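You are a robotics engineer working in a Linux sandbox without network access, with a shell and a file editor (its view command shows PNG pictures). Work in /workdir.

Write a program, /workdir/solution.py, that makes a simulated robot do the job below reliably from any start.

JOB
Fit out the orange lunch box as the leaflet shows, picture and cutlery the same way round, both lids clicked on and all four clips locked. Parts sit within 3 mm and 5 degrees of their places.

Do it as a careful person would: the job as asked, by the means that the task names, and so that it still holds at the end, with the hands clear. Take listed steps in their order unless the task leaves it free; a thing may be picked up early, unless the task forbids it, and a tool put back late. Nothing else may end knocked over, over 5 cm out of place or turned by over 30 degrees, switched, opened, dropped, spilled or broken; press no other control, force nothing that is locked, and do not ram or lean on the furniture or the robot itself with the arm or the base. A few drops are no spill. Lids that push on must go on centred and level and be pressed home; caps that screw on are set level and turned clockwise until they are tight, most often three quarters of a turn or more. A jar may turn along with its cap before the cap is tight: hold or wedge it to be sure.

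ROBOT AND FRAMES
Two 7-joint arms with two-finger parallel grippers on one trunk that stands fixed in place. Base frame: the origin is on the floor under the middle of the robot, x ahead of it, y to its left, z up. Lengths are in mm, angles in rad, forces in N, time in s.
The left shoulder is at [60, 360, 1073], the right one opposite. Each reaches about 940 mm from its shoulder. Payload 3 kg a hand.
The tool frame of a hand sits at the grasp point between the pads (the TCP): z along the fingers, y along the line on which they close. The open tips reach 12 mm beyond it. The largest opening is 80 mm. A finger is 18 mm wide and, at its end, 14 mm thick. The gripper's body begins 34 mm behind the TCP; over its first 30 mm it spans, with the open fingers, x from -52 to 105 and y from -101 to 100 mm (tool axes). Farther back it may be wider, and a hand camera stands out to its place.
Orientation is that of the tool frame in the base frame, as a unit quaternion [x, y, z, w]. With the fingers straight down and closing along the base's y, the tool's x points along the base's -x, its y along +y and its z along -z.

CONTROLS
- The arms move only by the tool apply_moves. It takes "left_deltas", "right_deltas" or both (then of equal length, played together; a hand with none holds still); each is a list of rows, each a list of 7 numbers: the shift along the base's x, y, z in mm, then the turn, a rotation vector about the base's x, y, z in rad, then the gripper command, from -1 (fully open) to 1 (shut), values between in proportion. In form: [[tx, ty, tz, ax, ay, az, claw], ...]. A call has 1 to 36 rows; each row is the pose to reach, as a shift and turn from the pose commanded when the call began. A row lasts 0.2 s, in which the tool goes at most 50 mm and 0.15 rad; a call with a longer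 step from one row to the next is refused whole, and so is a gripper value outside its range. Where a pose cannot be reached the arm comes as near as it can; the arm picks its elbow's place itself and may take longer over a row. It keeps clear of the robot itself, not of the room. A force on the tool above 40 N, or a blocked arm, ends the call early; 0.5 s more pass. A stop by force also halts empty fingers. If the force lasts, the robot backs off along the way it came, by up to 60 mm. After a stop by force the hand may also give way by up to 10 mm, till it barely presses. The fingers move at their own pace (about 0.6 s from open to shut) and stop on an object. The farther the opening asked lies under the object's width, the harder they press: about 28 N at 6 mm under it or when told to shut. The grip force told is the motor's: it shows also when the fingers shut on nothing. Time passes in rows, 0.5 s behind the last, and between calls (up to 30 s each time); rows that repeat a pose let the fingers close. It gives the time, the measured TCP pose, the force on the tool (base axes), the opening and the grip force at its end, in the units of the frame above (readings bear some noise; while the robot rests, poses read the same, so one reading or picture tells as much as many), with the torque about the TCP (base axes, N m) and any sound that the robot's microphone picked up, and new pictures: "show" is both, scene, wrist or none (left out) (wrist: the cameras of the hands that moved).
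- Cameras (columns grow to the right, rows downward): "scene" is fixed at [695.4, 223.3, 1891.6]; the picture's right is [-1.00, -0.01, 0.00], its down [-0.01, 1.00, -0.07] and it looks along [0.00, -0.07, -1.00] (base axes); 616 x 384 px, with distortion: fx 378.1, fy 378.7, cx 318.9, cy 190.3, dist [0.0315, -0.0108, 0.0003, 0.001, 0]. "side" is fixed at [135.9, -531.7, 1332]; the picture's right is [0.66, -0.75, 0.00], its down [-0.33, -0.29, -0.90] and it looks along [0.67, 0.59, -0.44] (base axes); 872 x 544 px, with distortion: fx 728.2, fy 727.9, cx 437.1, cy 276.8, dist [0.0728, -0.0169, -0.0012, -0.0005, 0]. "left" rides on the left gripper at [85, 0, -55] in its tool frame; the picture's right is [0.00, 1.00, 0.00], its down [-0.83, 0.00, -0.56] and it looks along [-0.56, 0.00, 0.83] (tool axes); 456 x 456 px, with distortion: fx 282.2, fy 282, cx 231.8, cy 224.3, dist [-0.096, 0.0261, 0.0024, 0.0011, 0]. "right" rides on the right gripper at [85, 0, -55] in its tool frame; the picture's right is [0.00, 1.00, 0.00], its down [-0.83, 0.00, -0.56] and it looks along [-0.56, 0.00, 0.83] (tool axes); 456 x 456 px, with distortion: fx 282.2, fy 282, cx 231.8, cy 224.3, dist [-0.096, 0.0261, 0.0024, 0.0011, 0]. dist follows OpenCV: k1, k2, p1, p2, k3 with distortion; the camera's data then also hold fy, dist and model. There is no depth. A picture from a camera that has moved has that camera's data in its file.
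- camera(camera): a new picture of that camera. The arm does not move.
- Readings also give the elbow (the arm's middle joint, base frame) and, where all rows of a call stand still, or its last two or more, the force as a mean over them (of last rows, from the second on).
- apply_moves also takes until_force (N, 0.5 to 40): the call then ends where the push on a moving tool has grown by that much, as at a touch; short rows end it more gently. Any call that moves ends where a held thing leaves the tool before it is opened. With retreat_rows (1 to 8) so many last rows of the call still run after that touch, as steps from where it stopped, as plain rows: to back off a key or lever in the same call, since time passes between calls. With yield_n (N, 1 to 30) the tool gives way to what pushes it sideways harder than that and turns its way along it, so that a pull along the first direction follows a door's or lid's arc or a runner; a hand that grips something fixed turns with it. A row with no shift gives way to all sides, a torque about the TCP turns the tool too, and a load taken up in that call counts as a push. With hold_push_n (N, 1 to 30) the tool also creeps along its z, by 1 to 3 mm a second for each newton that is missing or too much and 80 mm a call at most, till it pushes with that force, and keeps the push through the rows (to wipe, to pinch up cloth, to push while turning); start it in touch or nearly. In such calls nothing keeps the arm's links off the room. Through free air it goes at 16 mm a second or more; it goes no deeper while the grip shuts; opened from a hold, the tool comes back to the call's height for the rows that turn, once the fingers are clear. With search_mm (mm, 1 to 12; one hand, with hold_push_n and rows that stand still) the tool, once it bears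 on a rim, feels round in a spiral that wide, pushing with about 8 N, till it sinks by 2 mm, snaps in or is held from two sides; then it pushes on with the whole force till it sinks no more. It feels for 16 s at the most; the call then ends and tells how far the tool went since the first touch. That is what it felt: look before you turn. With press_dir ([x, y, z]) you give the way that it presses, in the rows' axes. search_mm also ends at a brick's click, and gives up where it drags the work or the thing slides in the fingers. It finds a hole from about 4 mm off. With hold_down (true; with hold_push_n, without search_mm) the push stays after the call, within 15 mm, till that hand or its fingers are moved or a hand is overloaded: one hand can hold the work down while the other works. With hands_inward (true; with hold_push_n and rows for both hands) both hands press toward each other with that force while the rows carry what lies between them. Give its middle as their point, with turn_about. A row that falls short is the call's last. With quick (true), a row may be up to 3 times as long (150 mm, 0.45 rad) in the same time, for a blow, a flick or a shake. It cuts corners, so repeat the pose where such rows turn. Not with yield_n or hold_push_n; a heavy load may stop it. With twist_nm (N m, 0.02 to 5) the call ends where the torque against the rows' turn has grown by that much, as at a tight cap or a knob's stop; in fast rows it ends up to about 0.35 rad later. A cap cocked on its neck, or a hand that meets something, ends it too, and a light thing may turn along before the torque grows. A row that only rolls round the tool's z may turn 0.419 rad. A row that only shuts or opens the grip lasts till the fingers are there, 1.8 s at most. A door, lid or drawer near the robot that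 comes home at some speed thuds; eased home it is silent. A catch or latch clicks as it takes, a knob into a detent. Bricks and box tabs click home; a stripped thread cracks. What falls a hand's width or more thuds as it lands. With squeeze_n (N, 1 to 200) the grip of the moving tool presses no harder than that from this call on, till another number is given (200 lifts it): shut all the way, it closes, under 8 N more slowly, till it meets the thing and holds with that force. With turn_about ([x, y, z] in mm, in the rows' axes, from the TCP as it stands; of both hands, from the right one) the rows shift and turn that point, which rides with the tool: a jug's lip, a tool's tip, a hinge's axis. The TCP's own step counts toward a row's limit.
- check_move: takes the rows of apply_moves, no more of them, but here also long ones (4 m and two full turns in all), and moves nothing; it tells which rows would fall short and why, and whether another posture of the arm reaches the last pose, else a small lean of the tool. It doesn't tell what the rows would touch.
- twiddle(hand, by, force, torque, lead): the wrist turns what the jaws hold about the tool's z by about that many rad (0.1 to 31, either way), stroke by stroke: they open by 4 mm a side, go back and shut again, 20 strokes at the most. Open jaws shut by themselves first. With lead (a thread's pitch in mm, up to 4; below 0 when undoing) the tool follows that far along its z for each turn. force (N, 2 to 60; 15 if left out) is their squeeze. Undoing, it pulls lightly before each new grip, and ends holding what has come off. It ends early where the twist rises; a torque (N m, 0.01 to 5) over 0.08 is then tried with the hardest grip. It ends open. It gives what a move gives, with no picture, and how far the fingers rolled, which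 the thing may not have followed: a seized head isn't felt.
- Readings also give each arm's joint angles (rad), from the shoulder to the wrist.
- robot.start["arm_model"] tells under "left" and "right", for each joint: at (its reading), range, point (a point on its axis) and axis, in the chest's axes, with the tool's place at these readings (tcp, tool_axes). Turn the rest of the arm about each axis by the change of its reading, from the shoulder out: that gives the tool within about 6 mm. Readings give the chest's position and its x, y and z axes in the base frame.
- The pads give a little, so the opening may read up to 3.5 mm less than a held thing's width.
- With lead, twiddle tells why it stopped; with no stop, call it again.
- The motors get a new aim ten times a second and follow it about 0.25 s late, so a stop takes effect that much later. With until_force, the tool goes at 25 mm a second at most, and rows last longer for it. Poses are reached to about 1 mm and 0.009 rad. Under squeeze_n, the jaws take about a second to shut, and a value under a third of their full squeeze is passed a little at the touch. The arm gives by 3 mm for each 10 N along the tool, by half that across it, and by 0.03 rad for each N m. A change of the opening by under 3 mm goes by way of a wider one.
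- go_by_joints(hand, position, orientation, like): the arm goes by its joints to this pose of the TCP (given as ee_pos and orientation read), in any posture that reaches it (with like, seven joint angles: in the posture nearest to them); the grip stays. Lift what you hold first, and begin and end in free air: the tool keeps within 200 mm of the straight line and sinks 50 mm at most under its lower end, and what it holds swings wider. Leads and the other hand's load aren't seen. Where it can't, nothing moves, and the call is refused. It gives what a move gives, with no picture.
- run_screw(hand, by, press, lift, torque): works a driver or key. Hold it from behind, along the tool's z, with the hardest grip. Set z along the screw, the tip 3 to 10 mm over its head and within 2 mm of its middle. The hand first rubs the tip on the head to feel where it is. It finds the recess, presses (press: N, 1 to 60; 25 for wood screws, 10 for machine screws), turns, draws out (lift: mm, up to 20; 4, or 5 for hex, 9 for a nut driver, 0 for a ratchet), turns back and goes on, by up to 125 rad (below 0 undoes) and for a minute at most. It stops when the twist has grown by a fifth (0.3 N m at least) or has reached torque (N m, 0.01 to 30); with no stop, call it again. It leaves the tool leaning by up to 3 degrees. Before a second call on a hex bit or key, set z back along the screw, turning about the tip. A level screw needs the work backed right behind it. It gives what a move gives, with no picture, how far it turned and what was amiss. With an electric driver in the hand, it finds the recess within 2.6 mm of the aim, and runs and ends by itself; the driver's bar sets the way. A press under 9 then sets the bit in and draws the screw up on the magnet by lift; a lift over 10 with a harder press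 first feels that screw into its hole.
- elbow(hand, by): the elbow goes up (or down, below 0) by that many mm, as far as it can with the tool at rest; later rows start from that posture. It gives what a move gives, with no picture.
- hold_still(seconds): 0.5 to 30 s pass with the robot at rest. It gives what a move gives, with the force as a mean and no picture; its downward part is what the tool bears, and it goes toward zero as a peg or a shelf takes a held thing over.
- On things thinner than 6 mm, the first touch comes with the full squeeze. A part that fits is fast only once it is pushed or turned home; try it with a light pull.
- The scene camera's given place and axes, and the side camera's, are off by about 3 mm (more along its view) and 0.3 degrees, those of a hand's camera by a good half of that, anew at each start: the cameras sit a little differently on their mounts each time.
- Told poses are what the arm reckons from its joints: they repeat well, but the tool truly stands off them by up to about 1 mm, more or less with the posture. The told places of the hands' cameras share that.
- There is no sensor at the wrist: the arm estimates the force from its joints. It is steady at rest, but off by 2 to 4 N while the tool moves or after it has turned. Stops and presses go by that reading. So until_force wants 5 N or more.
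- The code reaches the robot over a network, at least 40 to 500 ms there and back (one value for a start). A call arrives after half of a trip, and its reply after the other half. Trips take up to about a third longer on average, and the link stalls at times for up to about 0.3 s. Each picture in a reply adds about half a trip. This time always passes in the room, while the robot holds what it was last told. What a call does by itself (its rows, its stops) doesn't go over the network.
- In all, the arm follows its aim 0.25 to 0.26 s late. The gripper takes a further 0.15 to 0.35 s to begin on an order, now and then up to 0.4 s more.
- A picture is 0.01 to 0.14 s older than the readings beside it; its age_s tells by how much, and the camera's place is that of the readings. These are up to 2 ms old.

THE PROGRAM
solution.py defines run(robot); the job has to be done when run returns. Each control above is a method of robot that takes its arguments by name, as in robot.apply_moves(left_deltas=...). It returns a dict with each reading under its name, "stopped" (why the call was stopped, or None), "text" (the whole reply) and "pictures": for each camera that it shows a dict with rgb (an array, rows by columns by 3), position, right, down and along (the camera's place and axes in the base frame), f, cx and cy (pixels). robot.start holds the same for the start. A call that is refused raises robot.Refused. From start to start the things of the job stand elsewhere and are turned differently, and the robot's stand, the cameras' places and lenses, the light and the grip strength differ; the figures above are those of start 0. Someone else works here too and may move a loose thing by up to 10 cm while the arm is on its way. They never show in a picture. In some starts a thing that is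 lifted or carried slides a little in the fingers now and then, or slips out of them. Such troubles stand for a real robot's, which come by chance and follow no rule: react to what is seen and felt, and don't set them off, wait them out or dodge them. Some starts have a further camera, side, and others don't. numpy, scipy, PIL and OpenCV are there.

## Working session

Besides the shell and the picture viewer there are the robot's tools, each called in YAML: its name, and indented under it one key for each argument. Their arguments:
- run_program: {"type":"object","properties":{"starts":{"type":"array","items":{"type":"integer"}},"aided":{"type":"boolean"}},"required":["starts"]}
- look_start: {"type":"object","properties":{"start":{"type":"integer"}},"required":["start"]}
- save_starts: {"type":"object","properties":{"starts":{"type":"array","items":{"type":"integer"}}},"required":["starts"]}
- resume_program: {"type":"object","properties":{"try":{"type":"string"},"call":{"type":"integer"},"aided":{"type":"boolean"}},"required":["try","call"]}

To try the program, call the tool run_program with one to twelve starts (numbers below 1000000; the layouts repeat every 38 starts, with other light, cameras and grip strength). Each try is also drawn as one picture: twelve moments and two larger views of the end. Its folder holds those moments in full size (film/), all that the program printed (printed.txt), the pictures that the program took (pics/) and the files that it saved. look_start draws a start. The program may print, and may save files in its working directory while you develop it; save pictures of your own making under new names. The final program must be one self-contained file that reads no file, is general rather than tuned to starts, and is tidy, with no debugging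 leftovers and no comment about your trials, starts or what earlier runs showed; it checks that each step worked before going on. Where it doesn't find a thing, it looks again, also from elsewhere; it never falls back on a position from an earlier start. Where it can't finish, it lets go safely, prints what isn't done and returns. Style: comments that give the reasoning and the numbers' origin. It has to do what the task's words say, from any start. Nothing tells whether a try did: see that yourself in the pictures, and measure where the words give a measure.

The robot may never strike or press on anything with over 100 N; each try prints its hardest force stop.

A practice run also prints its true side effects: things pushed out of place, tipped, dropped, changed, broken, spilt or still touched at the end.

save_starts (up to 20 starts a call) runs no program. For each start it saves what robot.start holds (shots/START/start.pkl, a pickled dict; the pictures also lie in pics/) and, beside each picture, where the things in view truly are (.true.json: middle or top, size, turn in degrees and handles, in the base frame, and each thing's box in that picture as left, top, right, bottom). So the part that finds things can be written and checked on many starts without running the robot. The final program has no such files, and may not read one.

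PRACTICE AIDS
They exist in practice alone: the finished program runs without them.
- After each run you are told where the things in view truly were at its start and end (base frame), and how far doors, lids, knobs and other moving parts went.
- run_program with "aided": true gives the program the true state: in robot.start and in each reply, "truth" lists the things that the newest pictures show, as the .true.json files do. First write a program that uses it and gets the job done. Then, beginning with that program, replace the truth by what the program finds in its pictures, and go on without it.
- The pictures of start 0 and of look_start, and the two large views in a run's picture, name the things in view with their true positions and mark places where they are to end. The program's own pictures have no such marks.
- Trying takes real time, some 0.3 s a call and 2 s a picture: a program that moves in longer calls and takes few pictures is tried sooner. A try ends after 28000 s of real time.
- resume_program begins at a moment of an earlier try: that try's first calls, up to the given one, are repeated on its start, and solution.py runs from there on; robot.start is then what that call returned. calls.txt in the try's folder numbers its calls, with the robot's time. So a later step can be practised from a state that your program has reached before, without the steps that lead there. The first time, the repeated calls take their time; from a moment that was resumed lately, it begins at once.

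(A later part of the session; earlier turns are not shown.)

View /tmp/sheet201.png

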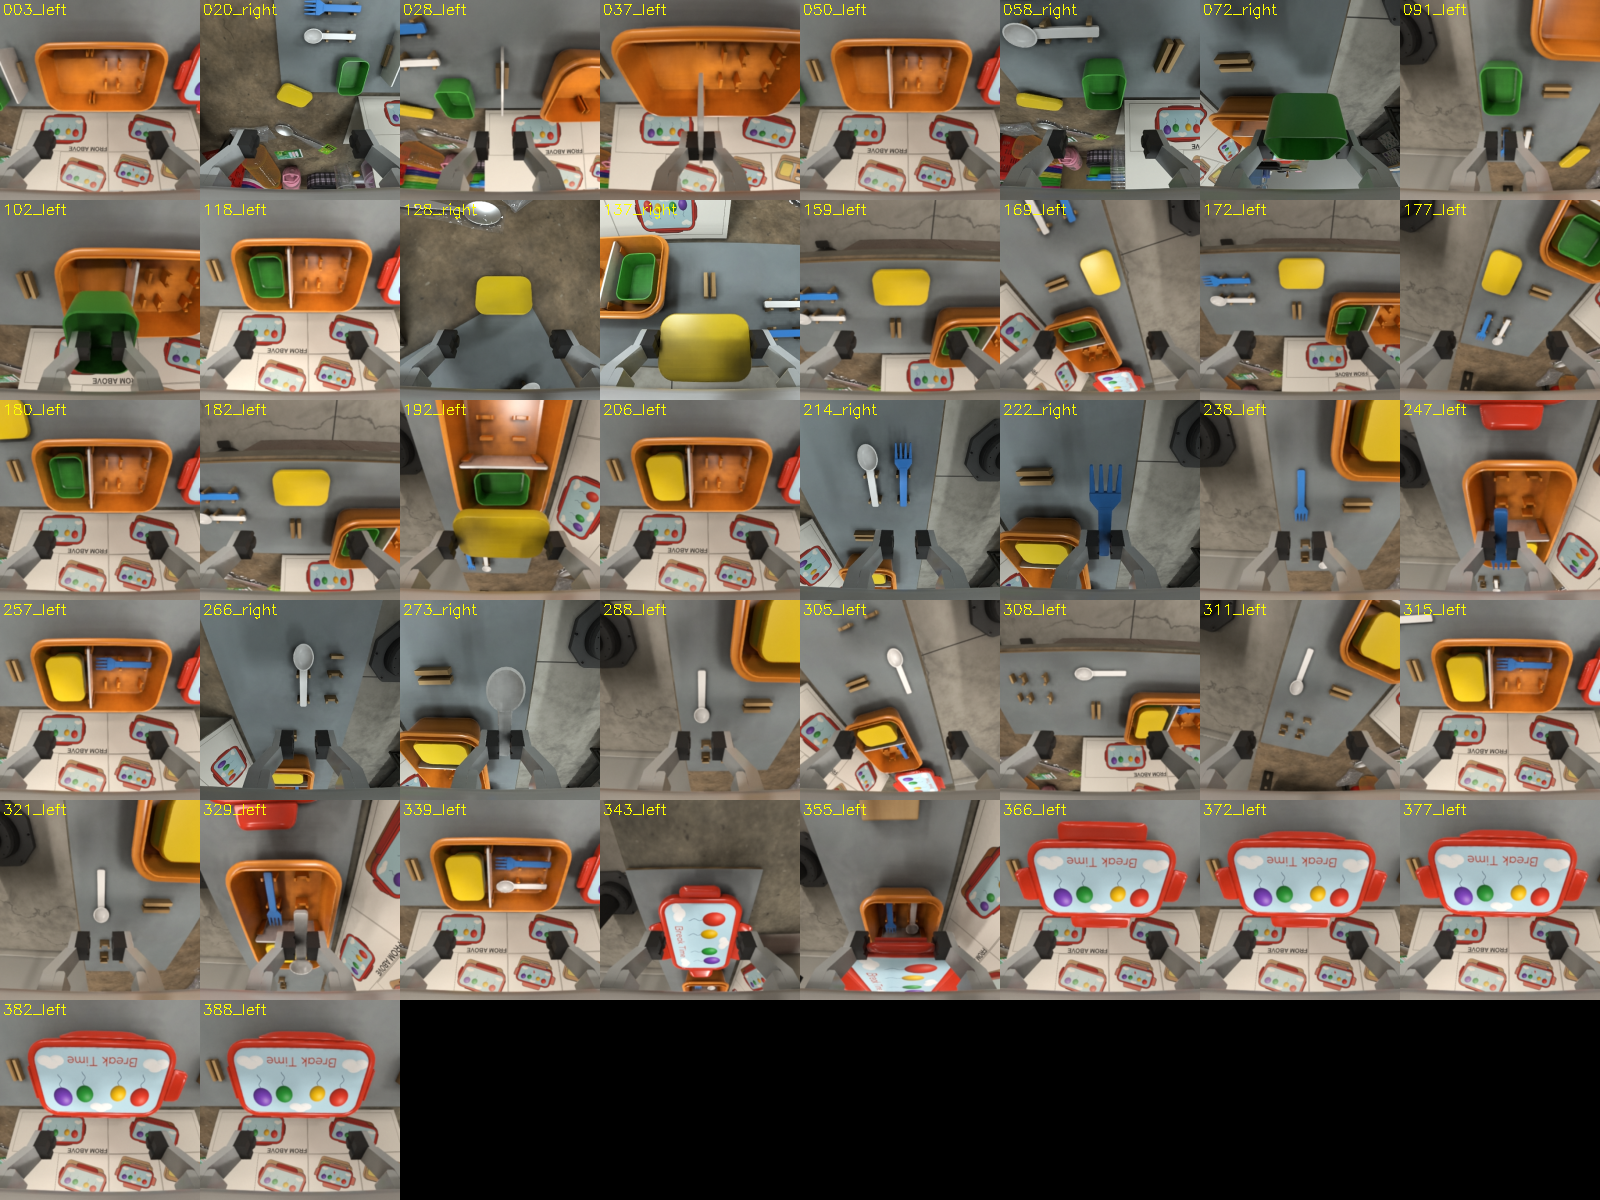

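View /tmp/sheet194.png

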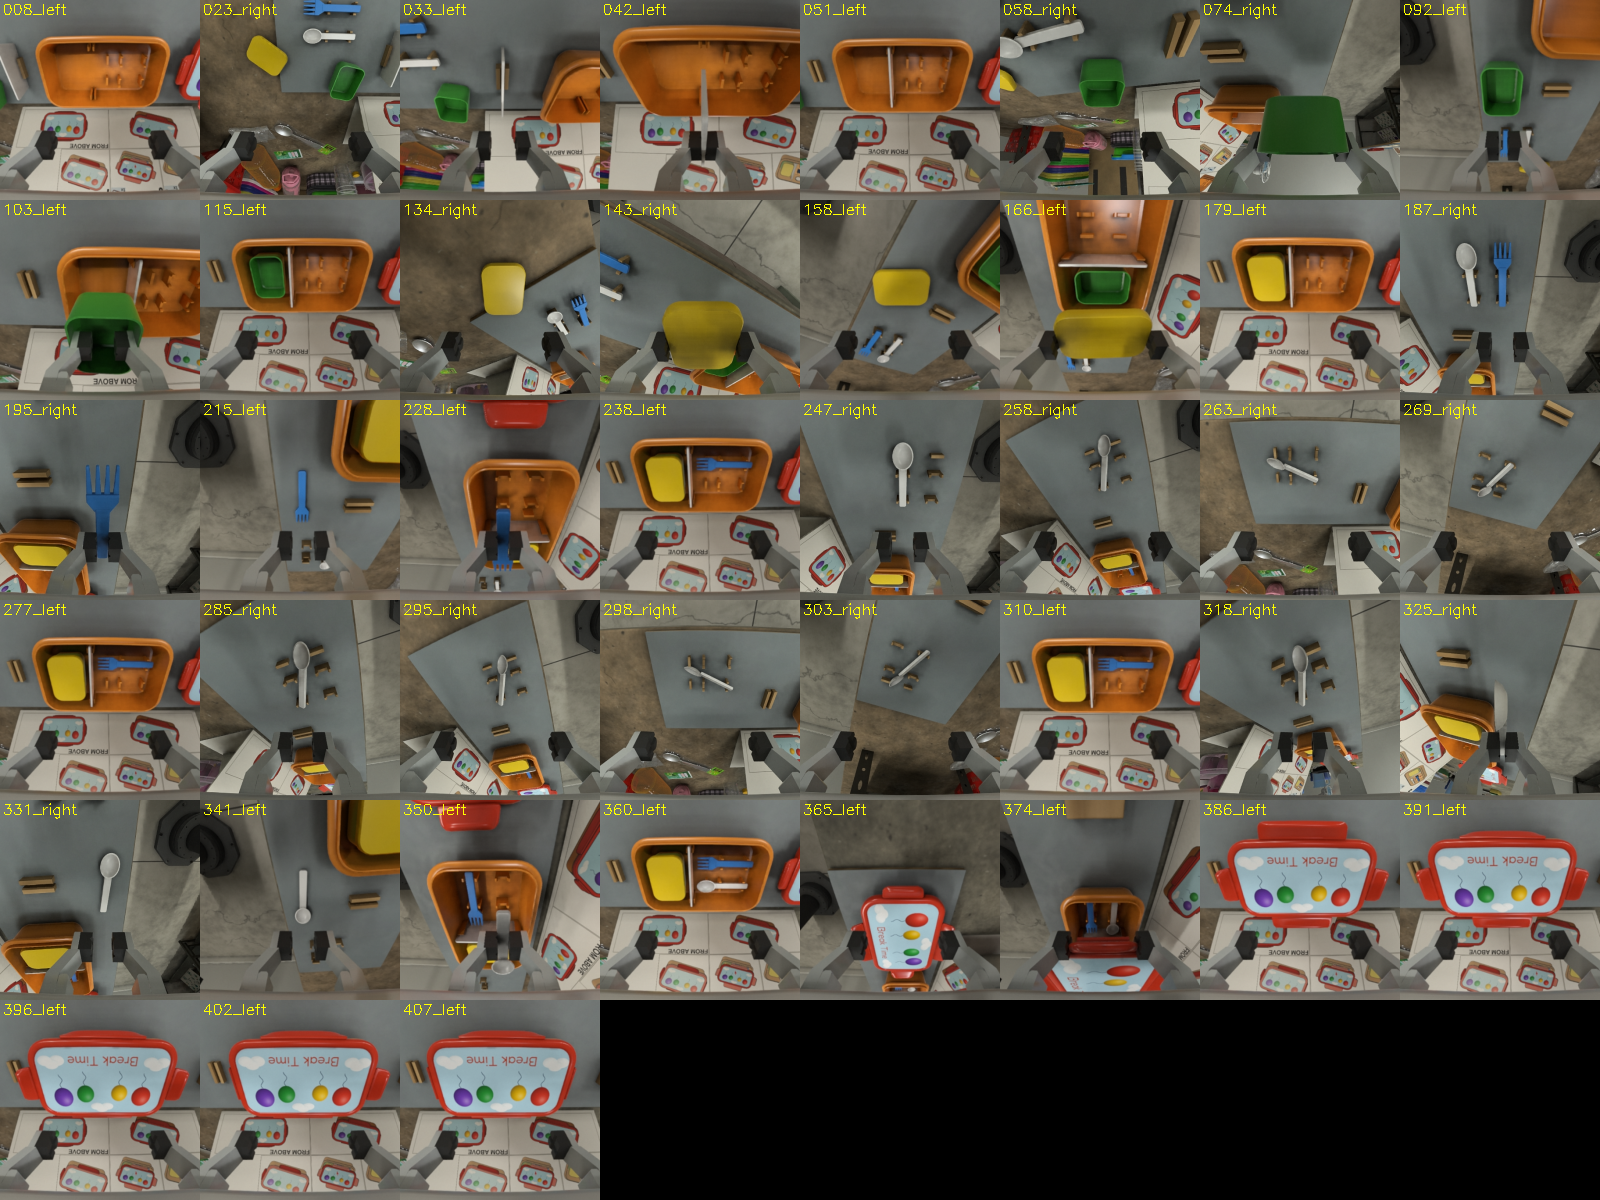

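View /tmp/sheet197.png

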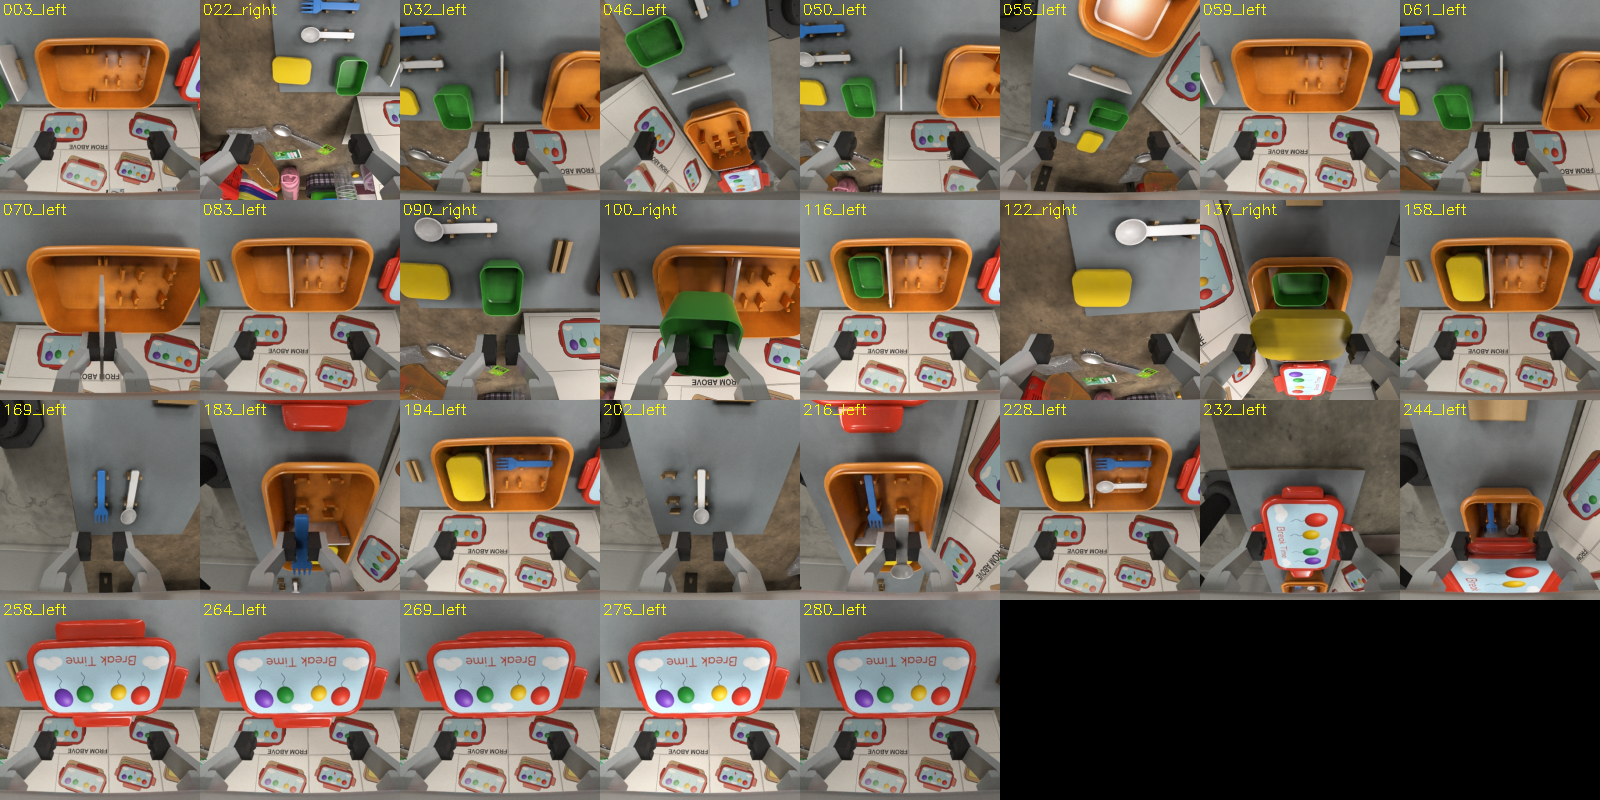

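run_program:
  starts: [202,203,204,205,206,207,208,209,210,211,212,213]

```text
start 202: the program ran to its end; ended at 428 s after 277 calls; force stops 0; side effects: none; picture: runs/066_start202/film.png
truly, at the start (base frame, mm): lunch box divider middle [730.0, 25.0, 791.0], turned -90.0 degrees; pickle tub middle [716.0, -247.0, 776.0], turned -37.0 degrees; small spoon middle [697.0, -100.0, 784.0], turned -90.0 degrees; small fork middle [655.0, -100.0, 783.0], turned -90.0 degrees; pickle tub lid middle [791.0, -78.0, 775.0], turned 38.0 degrees; balloon lunch box lid middle [725.0, 435.0, 799.0], turned -90.0 degrees; purple lunch box left end clip middle [745.0, -430.0, 932.0], turned to -0.0 degrees (shut 0.0, open 110.0); purple lunch box near side clip middle [685.0, -534.0, 932.0], turned to -0.0 degrees (shut 0.0, open 110.0); orange lunch box right end clip middle [725.0, 321.0, 805.0], turned to 110.0 degrees (shut 0.0, open 110.0); orange lunch box near side clip middle [650.0, 435.0, 805.0], turned to 110.0 degrees (shut 0.0, open 110.0); orange lunch box middle [735.0, 185.0, 794.0], turned -90.0 degrees; lunch box work board middle [715.0, 185.0, 779.0], turned -90.0 degrees; purple lunch box lid middle [750.0, -530.0, 941.0], turned -87.0 degrees; purple lunch box middle [750.0, -530.0, 915.0], turned -87.0 degrees
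truly, at the end (base frame, mm): lunch box divider middle [734.0, 169.0, 794.0], turned -89.0 degrees; pickle tub middle [735.0, 133.0, 788.0], turned 91.0 degrees; small spoon middle [753.0, 223.0, 792.0], turned -89.0 degrees; small fork middle [713.0, 223.0, 791.0], turned -89.0 degrees; pickle tub lid middle [735.0, 133.0, 806.0], turned 91.0 degrees; balloon lunch box lid middle [734.0, 187.0, 820.0], turned -89.0 degrees; purple lunch box near side clip middle [685.0, -534.0, 932.0], turned to -0.0 degrees (shut 0.0, open 110.0); purple lunch box left end clip middle [745.0, -430.0, 932.0], turned to -0.0 degrees (shut 0.0, open 110.0); purple lunch box lid middle [750.0, -530.0, 941.0], turned -87.0 degrees; purple lunch box middle [750.0, -530.0, 915.0], turned -87.0 degrees; orange lunch box left end clip middle [733.0, 291.0, 812.0], turned to 0.2 degrees (shut 0.0, open 110.0); orange lunch box near side clip middle [668.0, 186.0, 811.0], turned to 0.4 degrees (shut 0.0, open 110.0)
truly, parts that move: purple lunch box left end clip turns from 0 (shut) to 110 (open) degrees: -0 at the start, -0 to -0 on the way, -0 at the end; purple lunch box near side clip turns from 0 (shut) to 110 (open) degrees: -0 at the start, -0 to -0 on the way, -0 at the end; orange lunch box right end clip turns from 0 (shut) to 110 (open) degrees: 110 at the start, 0.2 to 110 on the way, 0.2 at the end; orange lunch box near side clip turns from 0 (shut) to 110 (open) degrees: 110 at the start, 0.4 to 110 on the way, 0.4 at the end; orange lunch box far side clip turns from 0 (shut) to 110 (open) degrees: 110 at the start, 0.3 to 110 on the way, 0.3 at the end; orange lunch box left end clip turns from 0 (shut) to 110 (open) degrees: 110 at the start, 0.2 to 110 on the way,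 0.2 at the end; right bench cupboard door turns from 0 (shut) to 108 (open) degrees: 0 at the start, 0 to 0 on the way, 0 at the end
Trouble: the fingers met something over the tub lid
The lunch box is fitted out and locked.

start 203: the program ran to its end; ended at 369 s after 256 calls; force stops 0; side effects: none; picture: runs/066_start203/film.png
truly, at the start (base frame, mm): lunch box divider middle [730.0, 25.0, 791.0], turned -90.0 degrees; pickle tub middle [867.0, -101.0, 776.0], turned 49.0 degrees; small spoon middle [697.0, -100.0, 784.0], turned -90.0 degrees; small fork middle [655.0, -100.0, 783.0], turned -90.0 degrees; pickle tub lid middle [749.0, -208.0, 773.0], turned 132.0 degrees; balloon lunch box lid middle [725.0, 435.0, 799.0], turned -90.0 degrees; orange lunch box right end clip middle [725.0, 321.0, 805.0], turned to 110.0 degrees (shut 0.0, open 110.0); orange lunch box middle [735.0, 185.0, 794.0], turned -90.0 degrees; lunch box work board middle [715.0, 185.0, 779.0], turned -90.0 degrees; orange lunch box near side clip middle [650.0, 435.0, 805.0], turned to 110.0 degrees (shut 0.0, open 110.0); purple lunch box left end clip middle [745.0, -430.0, 932.0], turned to -0.0 degrees (shut 0.0, open 110.0); orange lunch box far side clip middle [800.0, 435.0, 805.0], turned to 110.0 degrees (shut 0.0, open 110.0); lunch box leaflet middle [929.0, 199.0, 893.0], turned -90.0 degrees; purple lunch box near side clip middle [685.0, -534.0, 932.0], turned to -0.0 degrees (shut 0.0, open 110.0); orange lunch box left end clip middle [725.0, 548.0, 805.0], turned to 110.0 degrees (shut 0.0, open 110.0); purple lunch box lid middle [750.0, -530.0, 941.0], turned -87.0 degrees
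truly, at the end (base frame, mm): lunch box divider middle [734.0, 168.0, 794.0], turned -89.0 degrees; pickle tub middle [734.0, 132.0, 788.0], turned 91.0 degrees; small spoon middle [754.0, 222.0, 792.0], turned -89.0 degrees; small fork middle [714.0, 222.0, 791.0], turned -90.0 degrees; pickle tub lid middle [735.0, 132.0, 807.0], turned 91.0 degrees; balloon lunch box lid middle [734.0, 186.0, 820.0], turned -89.0 degrees; purple lunch box near side clip middle [685.0, -534.0, 932.0], turned to -0.0 degrees (shut 0.0, open 110.0); purple lunch box left end clip middle [745.0, -430.0, 932.0], turned to -0.0 degrees (shut 0.0, open 110.0); purple lunch box lid middle [750.0, -530.0, 941.0], turned -87.0 degrees; purple lunch box middle [750.0, -530.0, 915.0], turned -87.0 degrees; orange lunch box left end clip middle [733.0, 290.0, 812.0], turned to 0.2 degrees (shut 0.0, open 110.0); orange lunch box near side clip middle [669.0, 185.0, 811.0], turned to 0.4 degrees (shut 0.0, open 110.0)
truly, parts that move: orange lunch box right end clip turns from 0 (shut) to 110 (open) degrees: 110 at the start, 0.2 to 110 on the way, 0.2 at the end; orange lunch box near side clip turns from 0 (shut) to 110 (open) degrees: 110 at the start, 0.3 to 110 on the way, 0.4 at the end; purple lunch box left end clip turns from 0 (shut) to 110 (open) degrees: -0 at the start, -0 to -0 on the way, -0 at the end; orange lunch box far side clip turns from 0 (shut) to 110 (open) degrees: 110 at the start, 0.2 to 110 on the way, 0.3 at the end; purple lunch box near side clip turns from 0 (shut) to 110 (open) degrees: -0 at the start, -0 to -0 on the way, -0 at the end; orange lunch box left end clip turns from 0 (shut) to 110 (open) degrees: 110 at the start, 0.2 to 110 on the way,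 0.2 at the end; right bench cupboard door turns from 0 (shut) to 108 (open) degrees: 0 at the start, 0 to 0 on the way, 0 at the end; pink lunch box right end clip turns from 0 (shut) to 110 (open) degrees: -0 at the start, -0 to -0 on the way, -0 at the end
The lunch box is fitted out and locked.

start 204: the program ran to its end; ended at 376 s after 227 calls; force stops 0; side effects: none; picture: runs/066_start204/film.png
truly, at the start (base frame, mm): lunch box divider middle [680.0, -75.0, 791.0], turned -90.0 degrees; pickle tub middle [716.0, -182.0, 785.0], turned 100.0 degrees; small spoon middle [647.0, -200.0, 784.0], turned -90.0 degrees; small fork middle [605.0, -200.0, 783.0], turned -90.0 degrees; pickle tub lid middle [674.0, -303.0, 773.0], turned 67.0 degrees; balloon lunch box lid middle [675.0, 335.0, 799.0], turned -90.0 degrees; purple lunch box left end clip middle [695.0, -530.0, 932.0], turned to -0.0 degrees (shut 0.0, open 110.0); purple lunch box near side clip middle [635.0, -634.0, 932.0], turned to -0.0 degrees (shut 0.0, open 110.0); purple lunch box lid middle [700.0, -630.0, 941.0], turned -87.0 degrees; purple lunch box middle [700.0, -630.0, 915.0], turned -87.0 degrees; purple lunch box far side clip middle [764.0, -627.0, 932.0], turned to -0.0 degrees (shut 0.0, open 110.0); orange lunch box right end clip middle [675.0, 221.0, 805.0], turned to 110.0 degrees (shut 0.0, open 110.0); orange lunch box middle [685.0, 85.0, 794.0], turned -90.0 degrees; lunch box work board middle [665.0, 85.0, 779.0], turned -90.0 degrees; lunch box leaflet middle [879.0, 99.0, 893.0], turned -90.0 degrees; orange lunch box near side clip middle [600.0, 335.0, 805.0], turned to 110.0 degrees (shut 0.0, open 110.0)
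truly, at the end (base frame, mm): lunch box divider middle [687.0, 67.0, 794.0], turned -90.0 degrees; pickle tub middle [686.0, 31.0, 788.0], turned 90.0 degrees; small spoon middle [707.0, 121.0, 792.0], turned -90.0 degrees; small fork middle [666.0, 121.0, 791.0], turned -90.0 degrees; pickle tub lid middle [686.0, 31.0, 807.0], turned 89.0 degrees; balloon lunch box lid middle [687.0, 85.0, 820.0], turned -90.0 degrees; purple lunch box near side clip middle [635.0, -634.0, 932.0], turned to -0.0 degrees (shut 0.0, open 110.0); purple lunch box left end clip middle [695.0, -530.0, 932.0], turned to -0.0 degrees (shut 0.0, open 110.0); purple lunch box lid middle [700.0, -630.0, 941.0], turned -87.0 degrees; purple lunch box middle [700.0, -630.0, 915.0], turned -87.0 degrees; purple lunch box far side clip middle [764.0, -627.0, 932.0], turned to -0.0 degrees (shut 0.0, open 110.0); orange lunch box left end clip middle [687.0, 190.0, 812.0], turned to 0.2 degrees (shut 0.0, open 110.0)
truly, parts that move: purple lunch box left end clip turns from 0 (shut) to 110 (open) degrees: -0 at the start, -0 to -0 on the way, -0 at the end; purple lunch box near side clip turns from 0 (shut) to 110 (open) degrees: -0 at the start, -0 to -0 on the way, -0 at the end; purple lunch box far side clip turns from 0 (shut) to 110 (open) degrees: -0 at the start, -0 to -0 on the way, -0 at the end; orange lunch box right end clip turns from 0 (shut) to 110 (open) degrees: 110 at the start, 0.2 to 110 on the way, 0.2 at the end; orange lunch box near side clip turns from 0 (shut) to 110 (open) degrees: 110 at the start, 0.5 to 110 on the way, 0.5 at the end; orange lunch box far side clip turns from 0 (shut) to 110 (open) degrees: 110 at the start, 0.1 to 110 on the way, 0.3 at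 the end; pink lunch box right end clip turns from 0 (shut) to 110 (open) degrees: -0 at the start, -0 to -0 on the way, -0 at the end; right bench cupboard door turns from 0 (shut) to 108 (open) degrees: 0 at the start, 0 to 0 on the way, 0 at the end
The lunch box is fitted out and locked.

start 205: the program ran to its end; ended at 514 s after 289 calls; force stops 0; side effects: none; picture: runs/066_start205/film.png
truly, at the start (base frame, mm): lunch box divider middle [780.0, 25.0, 791.0], turned -90.0 degrees; pickle tub middle [821.0, -50.0, 785.0], turned -90.0 degrees; small spoon middle [747.0, -100.0, 784.0], turned -90.0 degrees; small fork middle [705.0, -100.0, 783.0], turned -90.0 degrees; pickle tub lid middle [842.0, -152.0, 775.0], turned -100.0 degrees; balloon lunch box lid middle [775.0, 435.0, 799.0], turned -90.0 degrees; orange lunch box right end clip middle [775.0, 321.0, 805.0], turned to 110.0 degrees (shut 0.0, open 110.0); orange lunch box near side clip middle [700.0, 435.0, 805.0], turned to 110.0 degrees (shut 0.0, open 110.0); orange lunch box middle [785.0, 185.0, 794.0], turned -90.0 degrees; lunch box work board middle [765.0, 185.0, 779.0], turned -90.0 degrees; purple lunch box left end clip middle [795.0, -430.0, 932.0], turned to -0.0 degrees (shut 0.0, open 110.0); orange lunch box far side clip middle [850.0, 435.0, 805.0], turned to 110.0 degrees (shut 0.0, open 110.0); purple lunch box near side clip middle [735.0, -534.0, 932.0], turned to -0.0 degrees (shut 0.0, open 110.0); orange lunch box left end clip middle [775.0, 548.0, 805.0], turned to 110.0 degrees (shut 0.0, open 110.0); lunch box leaflet middle [979.0, 199.0, 893.0], turned -90.0 degrees; purple lunch box lid middle [800.0, -530.0, 941.0], turned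 -87.0 degrees
truly, at the end (base frame, mm): lunch box divider middle [782.0, 168.0, 794.0], turned -89.0 degrees; pickle tub middle [784.0, 130.0, 788.0], turned 91.0 degrees; small spoon middle [803.0, 221.0, 792.0], turned -90.0 degrees; small fork middle [764.0, 222.0, 791.0], turned -89.0 degrees; pickle tub lid middle [784.0, 130.0, 807.0], turned -89.0 degrees; balloon lunch box lid middle [784.0, 185.0, 820.0], turned -89.0 degrees; purple lunch box near side clip middle [735.0, -534.0, 932.0], turned to -0.0 degrees (shut 0.0, open 110.0); purple lunch box left end clip middle [795.0, -430.0, 932.0], turned to -0.0 degrees (shut 0.0, open 110.0); purple lunch box lid middle [800.0, -530.0, 941.0], turned -87.0 degrees; purple lunch box middle [800.0, -530.0, 915.0], turned -87.0 degrees
truly, parts that move: orange lunch box right end clip turns from 0 (shut) to 110 (open) degrees: 110 at the start, 0.2 to 110 on the way, 0.3 at the end; orange lunch box near side clip turns from 0 (shut) to 110 (open) degrees: 110 at the start, 0.5 to 110 on the way, 0.5 at the end; purple lunch box left end clip turns from 0 (shut) to 110 (open) degrees: -0 at the start, -0 to -0 on the way, -0 at the end; orange lunch box far side clip turns from 0 (shut) to 110 (open) degrees: 110 at the start, 0.1 to 110 on the way, 0.3 at the end; purple lunch box near side clip turns from 0 (shut) to 110 (open) degrees: -0 at the start, -0 to -0 on the way, -0 at the end; orange lunch box left end clip turns from 0 (shut) to 110 (open) degrees: 110 at the start, 0.2 to 110 on the way, 0.2 at the end; pink lunch box right end clip turns from 0 (shut) to 110 (open) degrees: -0 at the start, -0 to -0 on the way, -0 at the end; right bench cupboard door turns from 0 (shut) to 108 (open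) degrees: 0 at the start, 0 to 0 on the way, 0 at the end
Trouble: the fingers met something over the tub lid
The lunch box is fitted out and locked.

start 206: the program ran to its end; ended at 641 s after 437 calls; force stops 0; side effects: none; picture: runs/066_start206/film.png
truly, at the start (base frame, mm): lunch box divider middle [680.0, -25.0, 791.0], turned -90.0 degrees; pickle tub middle [721.0, -100.0, 785.0], turned -90.0 degrees; small spoon middle [647.0, -150.0, 784.0], turned -90.0 degrees; small fork middle [605.0, -150.0, 783.0], turned -90.0 degrees; pickle tub lid middle [701.0, -250.0, 774.0], turned -4.0 degrees; balloon lunch box lid middle [675.0, 385.0, 799.0], turned -90.0 degrees; orange lunch box right end clip middle [675.0, 272.0, 805.0], turned to 110.0 degrees (shut 0.0, open 110.0); orange lunch box middle [685.0, 135.0, 794.0], turned -90.0 degrees; lunch box work board middle [665.0, 135.0, 779.0], turned -90.0 degrees; purple lunch box left end clip middle [695.0, -480.0, 932.0], turned to -0.0 degrees (shut 0.0, open 110.0); orange lunch box near side clip middle [600.0, 385.0, 805.0], turned to 110.0 degrees (shut 0.0, open 110.0); purple lunch box near side clip middle [636.0, -583.0, 932.0], turned to -0.0 degrees (shut 0.0, open 110.0); purple lunch box lid middle [700.0, -580.0, 941.0], turned -87.0 degrees; orange lunch box far side clip middle [750.0, 385.0, 805.0], turned to 110.0 degrees (shut 0.0, open 110.0); purple lunch box middle [700.0, -580.0, 915.0], turned -87.0 degrees; lunch box leaflet middle [879.0, 149.0, 893.0], turned -90.0 degrees
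truly, at the end (base frame, mm): lunch box divider middle [684.0, 117.0, 794.0], turned -90.0 degrees; pickle tub middle [685.0, 81.0, 788.0], turned -90.0 degrees; small spoon middle [647.0, -150.0, 784.0], turned -90.0 degrees; small fork middle [605.0, -150.0, 783.0], turned -90.0 degrees; pickle tub lid middle [701.0, -250.0, 774.0], turned -4.0 degrees; balloon lunch box lid middle [675.0, 385.0, 799.0], turned -90.0 degrees; purple lunch box near side clip middle [636.0, -583.0, 932.0], turned to -0.0 degrees (shut 0.0, open 110.0); orange lunch box near side clip middle [600.0, 385.0, 805.0], turned to 110.0 degrees (shut 0.0, open 110.0); purple lunch box left end clip middle [695.0, -480.0, 932.0], turned to -0.0 degrees (shut 0.0, open 110.0); purple lunch box lid middle [700.0, -580.0, 941.0], turned -87.0 degrees; orange lunch box left end clip middle [675.0, 498.0, 805.0], turned to 110.0 degrees (shut 0.0, open 110.0); purple lunch box middle [700.0, -580.0, 915.0], turned -87.0 degrees; orange lunch box right end clip middle [675.0, 272.0, 805.0], turned to 110.0 degrees (shut 0.0, open 110.0); purple lunch box far side clip middle [764.0, -577.0, 932.0], turned to -0.0 degrees (shut 0.0, open 110.0); orange lunch box far side clip middle [750.0, 385.0, 805.0], turned to 110.0 degrees (shut 0.0, open 110.0)
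truly, parts that move: orange lunch box right end clip turns from 0 (shut) to 110 (open) degrees: 110 at the start, 110 to 110 on the way, 110 at the end; purple lunch box left end clip turns from 0 (shut) to 110 (open) degrees: -0 at the start, -0 to -0 on the way, -0 at the end; orange lunch box near side clip turns from 0 (shut) to 110 (open) degrees: 110 at the start, 110 to 110 on the way, 110 at the end; purple lunch box near side clip turns from 0 (shut) to 110 (open) degrees: -0 at the start, -0 to -0 on the way, -0 at the end; orange lunch box far side clip turns from 0 (shut) to 110 (open) degrees: 110 at the start, 110 to 110 on the way, 110 at the end; purple lunch box far side clip turns from 0 (shut) to 110 (open) degrees: -0 at the start, -0 to -0 on the way, -0 at the end; orange lunch box left end clip turns from 0 (shut) to 110 (open) degrees: 110 at the start, 110 to 110 on the way, 110 at the end; pink lunch box near side clip turns from 0 (shut) to 110 (open) degrees: -0 at the start, -0 to -0 on the way, -0 at the end
Trouble: neither hand can take the tub lid as it lies
Trouble: neither hand can take the tub lid as it lies
Trouble: neither hand can take the tub lid as it lies
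Trouble: neither hand can take the tub lid as it lies
Trouble: neither hand can take the tub lid as it lies
Trouble: neither hand can take the tub lid as it lies
Not done: tub lid, fork, spoon, box lid, near clip, far clip, right clip, left clip

start 207: the program ran to its end; ended at 527 s after 324 calls; force stops 0; side effects: none; picture: runs/066_start207/film.png
truly, at the start (base frame, mm): lunch box divider middle [780.0, -25.0, 791.0], turned -90.0 degrees; pickle tub middle [821.0, -100.0, 785.0], turned -90.0 degrees; small spoon middle [747.0, -150.0, 784.0], turned -90.0 degrees; small fork middle [705.0, -150.0, 783.0], turned -90.0 degrees; pickle tub lid middle [908.0, -200.0, 768.0], turned 60.0 degrees; balloon lunch box lid middle [775.0, 385.0, 799.0], turned -90.0 degrees; orange lunch box near side clip middle [700.0, 385.0, 805.0], turned to 110.0 degrees (shut 0.0, open 110.0); orange lunch box right end clip middle [775.0, 271.0, 805.0], turned to 110.0 degrees (shut 0.0, open 110.0); lunch box work board middle [765.0, 135.0, 779.0], turned -90.0 degrees; orange lunch box middle [785.0, 135.0, 794.0], turned -90.0 degrees; purple lunch box left end clip middle [795.0, -480.0, 932.0], turned to -0.0 degrees (shut 0.0, open 110.0); orange lunch box far side clip middle [850.0, 385.0, 805.0], turned to 110.0 degrees (shut 0.0, open 110.0); orange lunch box left end clip middle [775.0, 498.0, 805.0], turned to 110.0 degrees (shut 0.0, open 110.0); purple lunch box near side clip middle [735.0, -584.0, 932.0], turned to -0.0 degrees (shut 0.0, open 110.0)
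truly, at the end (base frame, mm): lunch box divider middle [786.0, 118.0, 794.0], turned -90.0 degrees; pickle tub middle [785.0, 82.0, 788.0], turned 90.0 degrees; small spoon middle [805.0, 171.0, 792.0], turned -90.0 degrees; small fork middle [765.0, 172.0, 791.0], turned -90.0 degrees; pickle tub lid middle [785.0, 82.0, 807.0], turned 90.0 degrees; balloon lunch box lid middle [786.0, 135.0, 820.0], turned -90.0 degrees; purple lunch box near side clip middle [735.0, -584.0, 932.0], turned to -0.0 degrees (shut 0.0, open 110.0); purple lunch box left end clip middle [795.0, -480.0, 932.0], turned to -0.0 degrees (shut 0.0, open 110.0); purple lunch box lid middle [800.0, -580.0, 941.0], turned -87.0 degrees; purple lunch box middle [800.0, -580.0, 915.0], turned -87.0 degrees
truly, parts that move: orange lunch box near side clip turns from 0 (shut) to 110 (open) degrees: 110 at the start, 0.5 to 110 on the way, 0.5 at the end; orange lunch box right end clip turns from 0 (shut) to 110 (open) degrees: 110 at the start, 0.2 to 110 on the way, 0.3 at the end; purple lunch box left end clip turns from 0 (shut) to 110 (open) degrees: -0 at the start, -0 to -0 on the way, -0 at the end; orange lunch box far side clip turns from 0 (shut) to 110 (open) degrees: 110 at the start, 0.3 to 110 on the way, 0.4 at the end; orange lunch box left end clip turns from 0 (shut) to 110 (open) degrees: 110 at the start, 0.2 to 110 on the way, 0.2 at the end; purple lunch box near side clip turns from 0 (shut) to 110 (open) degrees: -0 at the start, -0 to -0 on the way, -0 at the end; pink lunch box near side clip turns from 0 (shut) to 110 (open) degrees: -0 at the start, -0 to -0 on the way, -0 at the end; right bench cupboard door turns from 0 (shut) to 108 (open) degrees: 0 at the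 start, 0 to 0 on the way, 0 at the end
Trouble: the fingers met something over the tub lid
The lunch box is fitted out and locked.

start 208: the program ran to its end; ended at 545 s after 290 calls; force stops 0; side effects: none; picture: runs/066_start208/film.png
truly, at the start (base frame, mm): lunch box divider middle [780.0, 25.0, 791.0], turned -90.0 degrees; pickle tub middle [821.0, -50.0, 785.0], turned -90.0 degrees; small spoon middle [747.0, -100.0, 784.0], turned -90.0 degrees; small fork middle [705.0, -100.0, 783.0], turned -90.0 degrees; pickle tub lid middle [712.0, -204.0, 773.0], turned 94.0 degrees; balloon lunch box lid middle [775.0, 435.0, 799.0], turned -90.0 degrees; purple lunch box left end clip middle [795.0, -430.0, 932.0], turned to -0.0 degrees (shut 0.0, open 110.0); purple lunch box near side clip middle [735.0, -534.0, 932.0], turned to -0.0 degrees (shut 0.0, open 110.0); orange lunch box middle [785.0, 185.0, 794.0], turned -90.0 degrees; lunch box work board middle [765.0, 185.0, 779.0], turned -90.0 degrees; orange lunch box right end clip middle [775.0, 321.0, 805.0], turned to 110.0 degrees (shut 0.0, open 110.0); purple lunch box lid middle [800.0, -530.0, 941.0], turned -87.0 degrees; purple lunch box middle [800.0, -530.0, 915.0], turned -87.0 degrees; orange lunch box near side clip middle [700.0, 435.0, 805.0], turned to 110.0 degrees (shut 0.0, open 110.0); purple lunch box far side clip middle [864.0, -527.0, 932.0], turned to -0.0 degrees (shut 0.0, open 110.0); lunch box leaflet middle [979.0, 199.0, 893.0], turned -90.0 degrees
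truly, at the end (base frame, mm): lunch box divider middle [786.0, 167.0, 794.0], turned -90.0 degrees; pickle tub middle [784.0, 131.0, 788.0], turned 90.0 degrees; small spoon middle [805.0, 221.0, 792.0], turned -90.0 degrees; small fork middle [766.0, 222.0, 791.0], turned -90.0 degrees; pickle tub lid middle [784.0, 131.0, 807.0], turned 90.0 degrees; balloon lunch box lid middle [785.0, 185.0, 820.0], turned -90.0 degrees; purple lunch box left end clip middle [795.0, -430.0, 932.0], turned to -0.0 degrees (shut 0.0, open 110.0); purple lunch box lid middle [800.0, -530.0, 941.0], turned -87.0 degrees; purple lunch box middle [800.0, -530.0, 915.0], turned -87.0 degrees
truly, parts that move: purple lunch box left end clip turns from 0 (shut) to 110 (open) degrees: -0 at the start, -0 to -0 on the way, -0 at the end; purple lunch box near side clip turns from 0 (shut) to 110 (open) degrees: -0 at the start, -0 to -0 on the way, -0 at the end; orange lunch box right end clip turns from 0 (shut) to 110 (open) degrees: 110 at the start, 0.2 to 110 on the way, 0.2 at the end; orange lunch box near side clip turns from 0 (shut) to 110 (open) degrees: 110 at the start, 0.2 to 110 on the way, 0.4 at the end; purple lunch box far side clip turns from 0 (shut) to 110 (open) degrees: -0 at the start, -0 to -0 on the way, -0 at the end; orange lunch box far side clip turns from 0 (shut) to 110 (open) degrees: 110 at the start, 0.1 to 110 on the way, 0.3 at the end; orange lunch box left end clip turns from 0 (shut) to 110 (open) degrees: 110 at the start, 0.2 to 110 on the way, 0.2 at the end; pink lunch box near side clip turns from 0 (shut) to 110 (open) degrees: -0 at the start, -0 to -0 on the way, -0 at the end
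Trouble: the left arm did not get there: stopped in row 4 (left hand): the held thing left the tool; the commanded pose is now the measured one
The lunch box is fitted out and locked.

start 209: the program ran to its end; ended at 339 s after 229 calls; force stops 0; side effects: none; picture: runs/066_start209/film.png
truly, at the start (base frame, mm): lunch box divider middle [680.0, 25.0, 791.0], turned -90.0 degrees; pickle tub middle [721.0, -50.0, 785.0], turned -90.0 degrees; small spoon middle [647.0, -100.0, 784.0], turned -90.0 degrees; small fork middle [605.0, -100.0, 783.0], turned -90.0 degrees; pickle tub lid middle [810.0, -169.0, 766.0], turned -29.0 degrees; balloon lunch box lid middle [675.0, 435.0, 799.0], turned -90.0 degrees; orange lunch box right end clip middle [675.0, 321.0, 805.0], turned to 110.0 degrees (shut 0.0, open 110.0); orange lunch box middle [685.0, 185.0, 794.0], turned -90.0 degrees; lunch box work board middle [665.0, 185.0, 779.0], turned -90.0 degrees; orange lunch box near side clip middle [600.0, 435.0, 805.0], turned to 110.0 degrees (shut 0.0, open 110.0); purple lunch box left end clip middle [695.0, -430.0, 932.0], turned to -0.0 degrees (shut 0.0, open 110.0); orange lunch box far side clip middle [750.0, 435.0, 805.0], turned to 110.0 degrees (shut 0.0, open 110.0); purple lunch box near side clip middle [635.0, -534.0, 932.0], turned to -0.0 degrees (shut 0.0, open 110.0); lunch box leaflet middle [879.0, 199.0, 893.0], turned -90.0 degrees; purple lunch box lid middle [700.0, -530.0, 941.0], turned -87.0 degrees; orange lunch box left end clip middle [675.0, 548.0, 805.0], turned to 110.0 degrees (shut 0.0, open 110.0)
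truly, at the end (base frame, mm): lunch box divider middle [687.0, 168.0, 794.0], turned -90.0 degrees; pickle tub middle [686.0, 132.0, 788.0], turned -91.0 degrees; small spoon middle [706.0, 222.0, 792.0], turned -91.0 degrees; small fork middle [667.0, 223.0, 791.0], turned -90.0 degrees; pickle tub lid middle [685.0, 132.0, 807.0], turned -90.0 degrees; balloon lunch box lid middle [686.0, 186.0, 820.0], turned -91.0 degrees; purple lunch box near side clip middle [635.0, -534.0, 932.0], turned to -0.0 degrees (shut 0.0, open 110.0); purple lunch box left end clip middle [695.0, -430.0, 932.0], turned to -0.0 degrees (shut 0.0, open 110.0); purple lunch box lid middle [700.0, -530.0, 941.0], turned -87.0 degrees; purple lunch box middle [700.0, -530.0, 915.0], turned -87.0 degrees; purple lunch box right end clip middle [705.0, -631.0, 932.0], turned to -0.0 degrees (shut 0.0, open 110.0); orange lunch box left end clip middle [688.0, 291.0, 812.0], turned to 0.2 degrees (shut 0.0, open 110.0); purple lunch box far side clip middle [764.0, -527.0, 932.0], turned to -0.0 degrees (shut 0.0, open 110.0); orange lunch box near side clip middle [620.0, 187.0, 811.0], turned to 0.4 degrees (shut 0.0, open 110.0); lunch box work board middle [665.0, 185.0, 779.0], turned -90.0 degrees
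truly, parts that move: orange lunch box right end clip turns from 0 (shut) to 110 (open) degrees: 110 at the start, 0.2 to 110 on the way, 0.2 at the end; orange lunch box near side clip turns from 0 (shut) to 110 (open) degrees: 110 at the start, 0.2 to 110 on the way, 0.4 at the end; purple lunch box left end clip turns from 0 (shut) to 110 (open) degrees: -0 at the start, -0 to -0 on the way, -0 at the end; orange lunch box far side clip turns from 0 (shut) to 110 (open) degrees: 110 at the start, 0.1 to 110 on the way, 0.3 at the end; purple lunch box near side clip turns from 0 (shut) to 110 (open) degrees: -0 at the start, -0 to -0 on the way, -0 at the end; orange lunch box left end clip turns from 0 (shut) to 110 (open) degrees: 110 at the start, 0.2 to 110 on the way, 0.2 at the end; pink lunch box right end clip turns from 0 (shut) to 110 (open) degrees: -0 at the start, -0 to -0 on the way, -0 at the end; purple lunch box far side clip turns from 0 (shut) to 110 (open) degrees: -0 at the start, -0 to -0 on the way, -0 at the end
The lunch box is fitted out and locked.

start 210: the program ran to its end; ended at 396 s after 255 calls; force stops 0; side effects: none; picture: runs/066_start210/film.png
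truly, at the start (base frame, mm): lunch box divider middle [730.0, -25.0, 791.0], turned -90.0 degrees; pickle tub middle [786.0, -120.0, 785.0], turned -83.0 degrees; small spoon middle [697.0, -150.0, 784.0], turned -90.0 degrees; small fork middle [655.0, -150.0, 783.0], turned -90.0 degrees; pickle tub lid middle [753.0, -295.0, 766.0], turned 84.0 degrees; balloon lunch box lid middle [725.0, 385.0, 799.0], turned -90.0 degrees; orange lunch box right end clip middle [725.0, 271.0, 805.0], turned to 110.0 degrees (shut 0.0, open 110.0); orange lunch box middle [735.0, 135.0, 794.0], turned -90.0 degrees; purple lunch box left end clip middle [745.0, -480.0, 932.0], turned to -0.0 degrees (shut 0.0, open 110.0); orange lunch box near side clip middle [650.0, 385.0, 805.0], turned to 110.0 degrees (shut 0.0, open 110.0); lunch box work board middle [715.0, 135.0, 779.0], turned -90.0 degrees; purple lunch box near side clip middle [685.0, -584.0, 932.0], turned to -0.0 degrees (shut 0.0, open 110.0); orange lunch box far side clip middle [800.0, 385.0, 805.0], turned to 110.0 degrees (shut 0.0, open 110.0); purple lunch box lid middle [750.0, -580.0, 941.0], turned -87.0 degrees; lunch box leaflet middle [929.0, 149.0, 893.0], turned -90.0 degrees; purple lunch box middle [750.0, -580.0, 915.0], turned -87.0 degrees
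truly, at the end (base frame, mm): lunch box divider middle [736.0, 117.0, 794.0], turned -90.0 degrees; pickle tub middle [735.0, 81.0, 788.0], turned 90.0 degrees; small spoon middle [755.0, 172.0, 792.0], turned -91.0 degrees; small fork middle [716.0, 171.0, 791.0], turned -90.0 degrees; pickle tub lid middle [735.0, 81.0, 807.0], turned 90.0 degrees; balloon lunch box lid middle [736.0, 135.0, 820.0], turned -91.0 degrees; purple lunch box near side clip middle [685.0, -584.0, 932.0], turned to -0.0 degrees (shut 0.0, open 110.0); purple lunch box left end clip middle [745.0, -480.0, 932.0], turned to -0.0 degrees (shut 0.0, open 110.0); purple lunch box lid middle [750.0, -580.0, 941.0], turned -87.0 degrees; purple lunch box middle [750.0, -580.0, 915.0], turned -87.0 degrees
truly, parts that move: orange lunch box right end clip turns from 0 (shut) to 110 (open) degrees: 110 at the start, 0.2 to 110 on the way, 0.2 at the end; purple lunch box left end clip turns from 0 (shut) to 110 (open) degrees: -0 at the start, -0 to -0 on the way, -0 at the end; orange lunch box near side clip turns from 0 (shut) to 110 (open) degrees: 110 at the start, 0.2 to 110 on the way, 0.4 at the end; purple lunch box near side clip turns from 0 (shut) to 110 (open) degrees: -0 at the start, -0 to -0 on the way, -0 at the end; orange lunch box far side clip turns from 0 (shut) to 110 (open) degrees: 110 at the start, 0.2 to 110 on the way, 0.3 at the end; orange lunch box left end clip turns from 0 (shut) to 110 (open) degrees: 110 at the start, 0.2 to 110 on the way, 0.2 at the end; pink lunch box right end clip turns from 0 (shut) to 110 (open) degrees: -0 at the start, -0 to -0 on the way, -0 at the end; right bench cupboard door turns from 0 (shut) to 108 (open) degrees: 0 at the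 start, 0 to 0 on the way, 0 at the end
The lunch box is fitted out and locked.

start 211: the program ran to its end; ended at 346 s after 227 calls; force stops 0; side effects: none; picture: runs/066_start211/film.png
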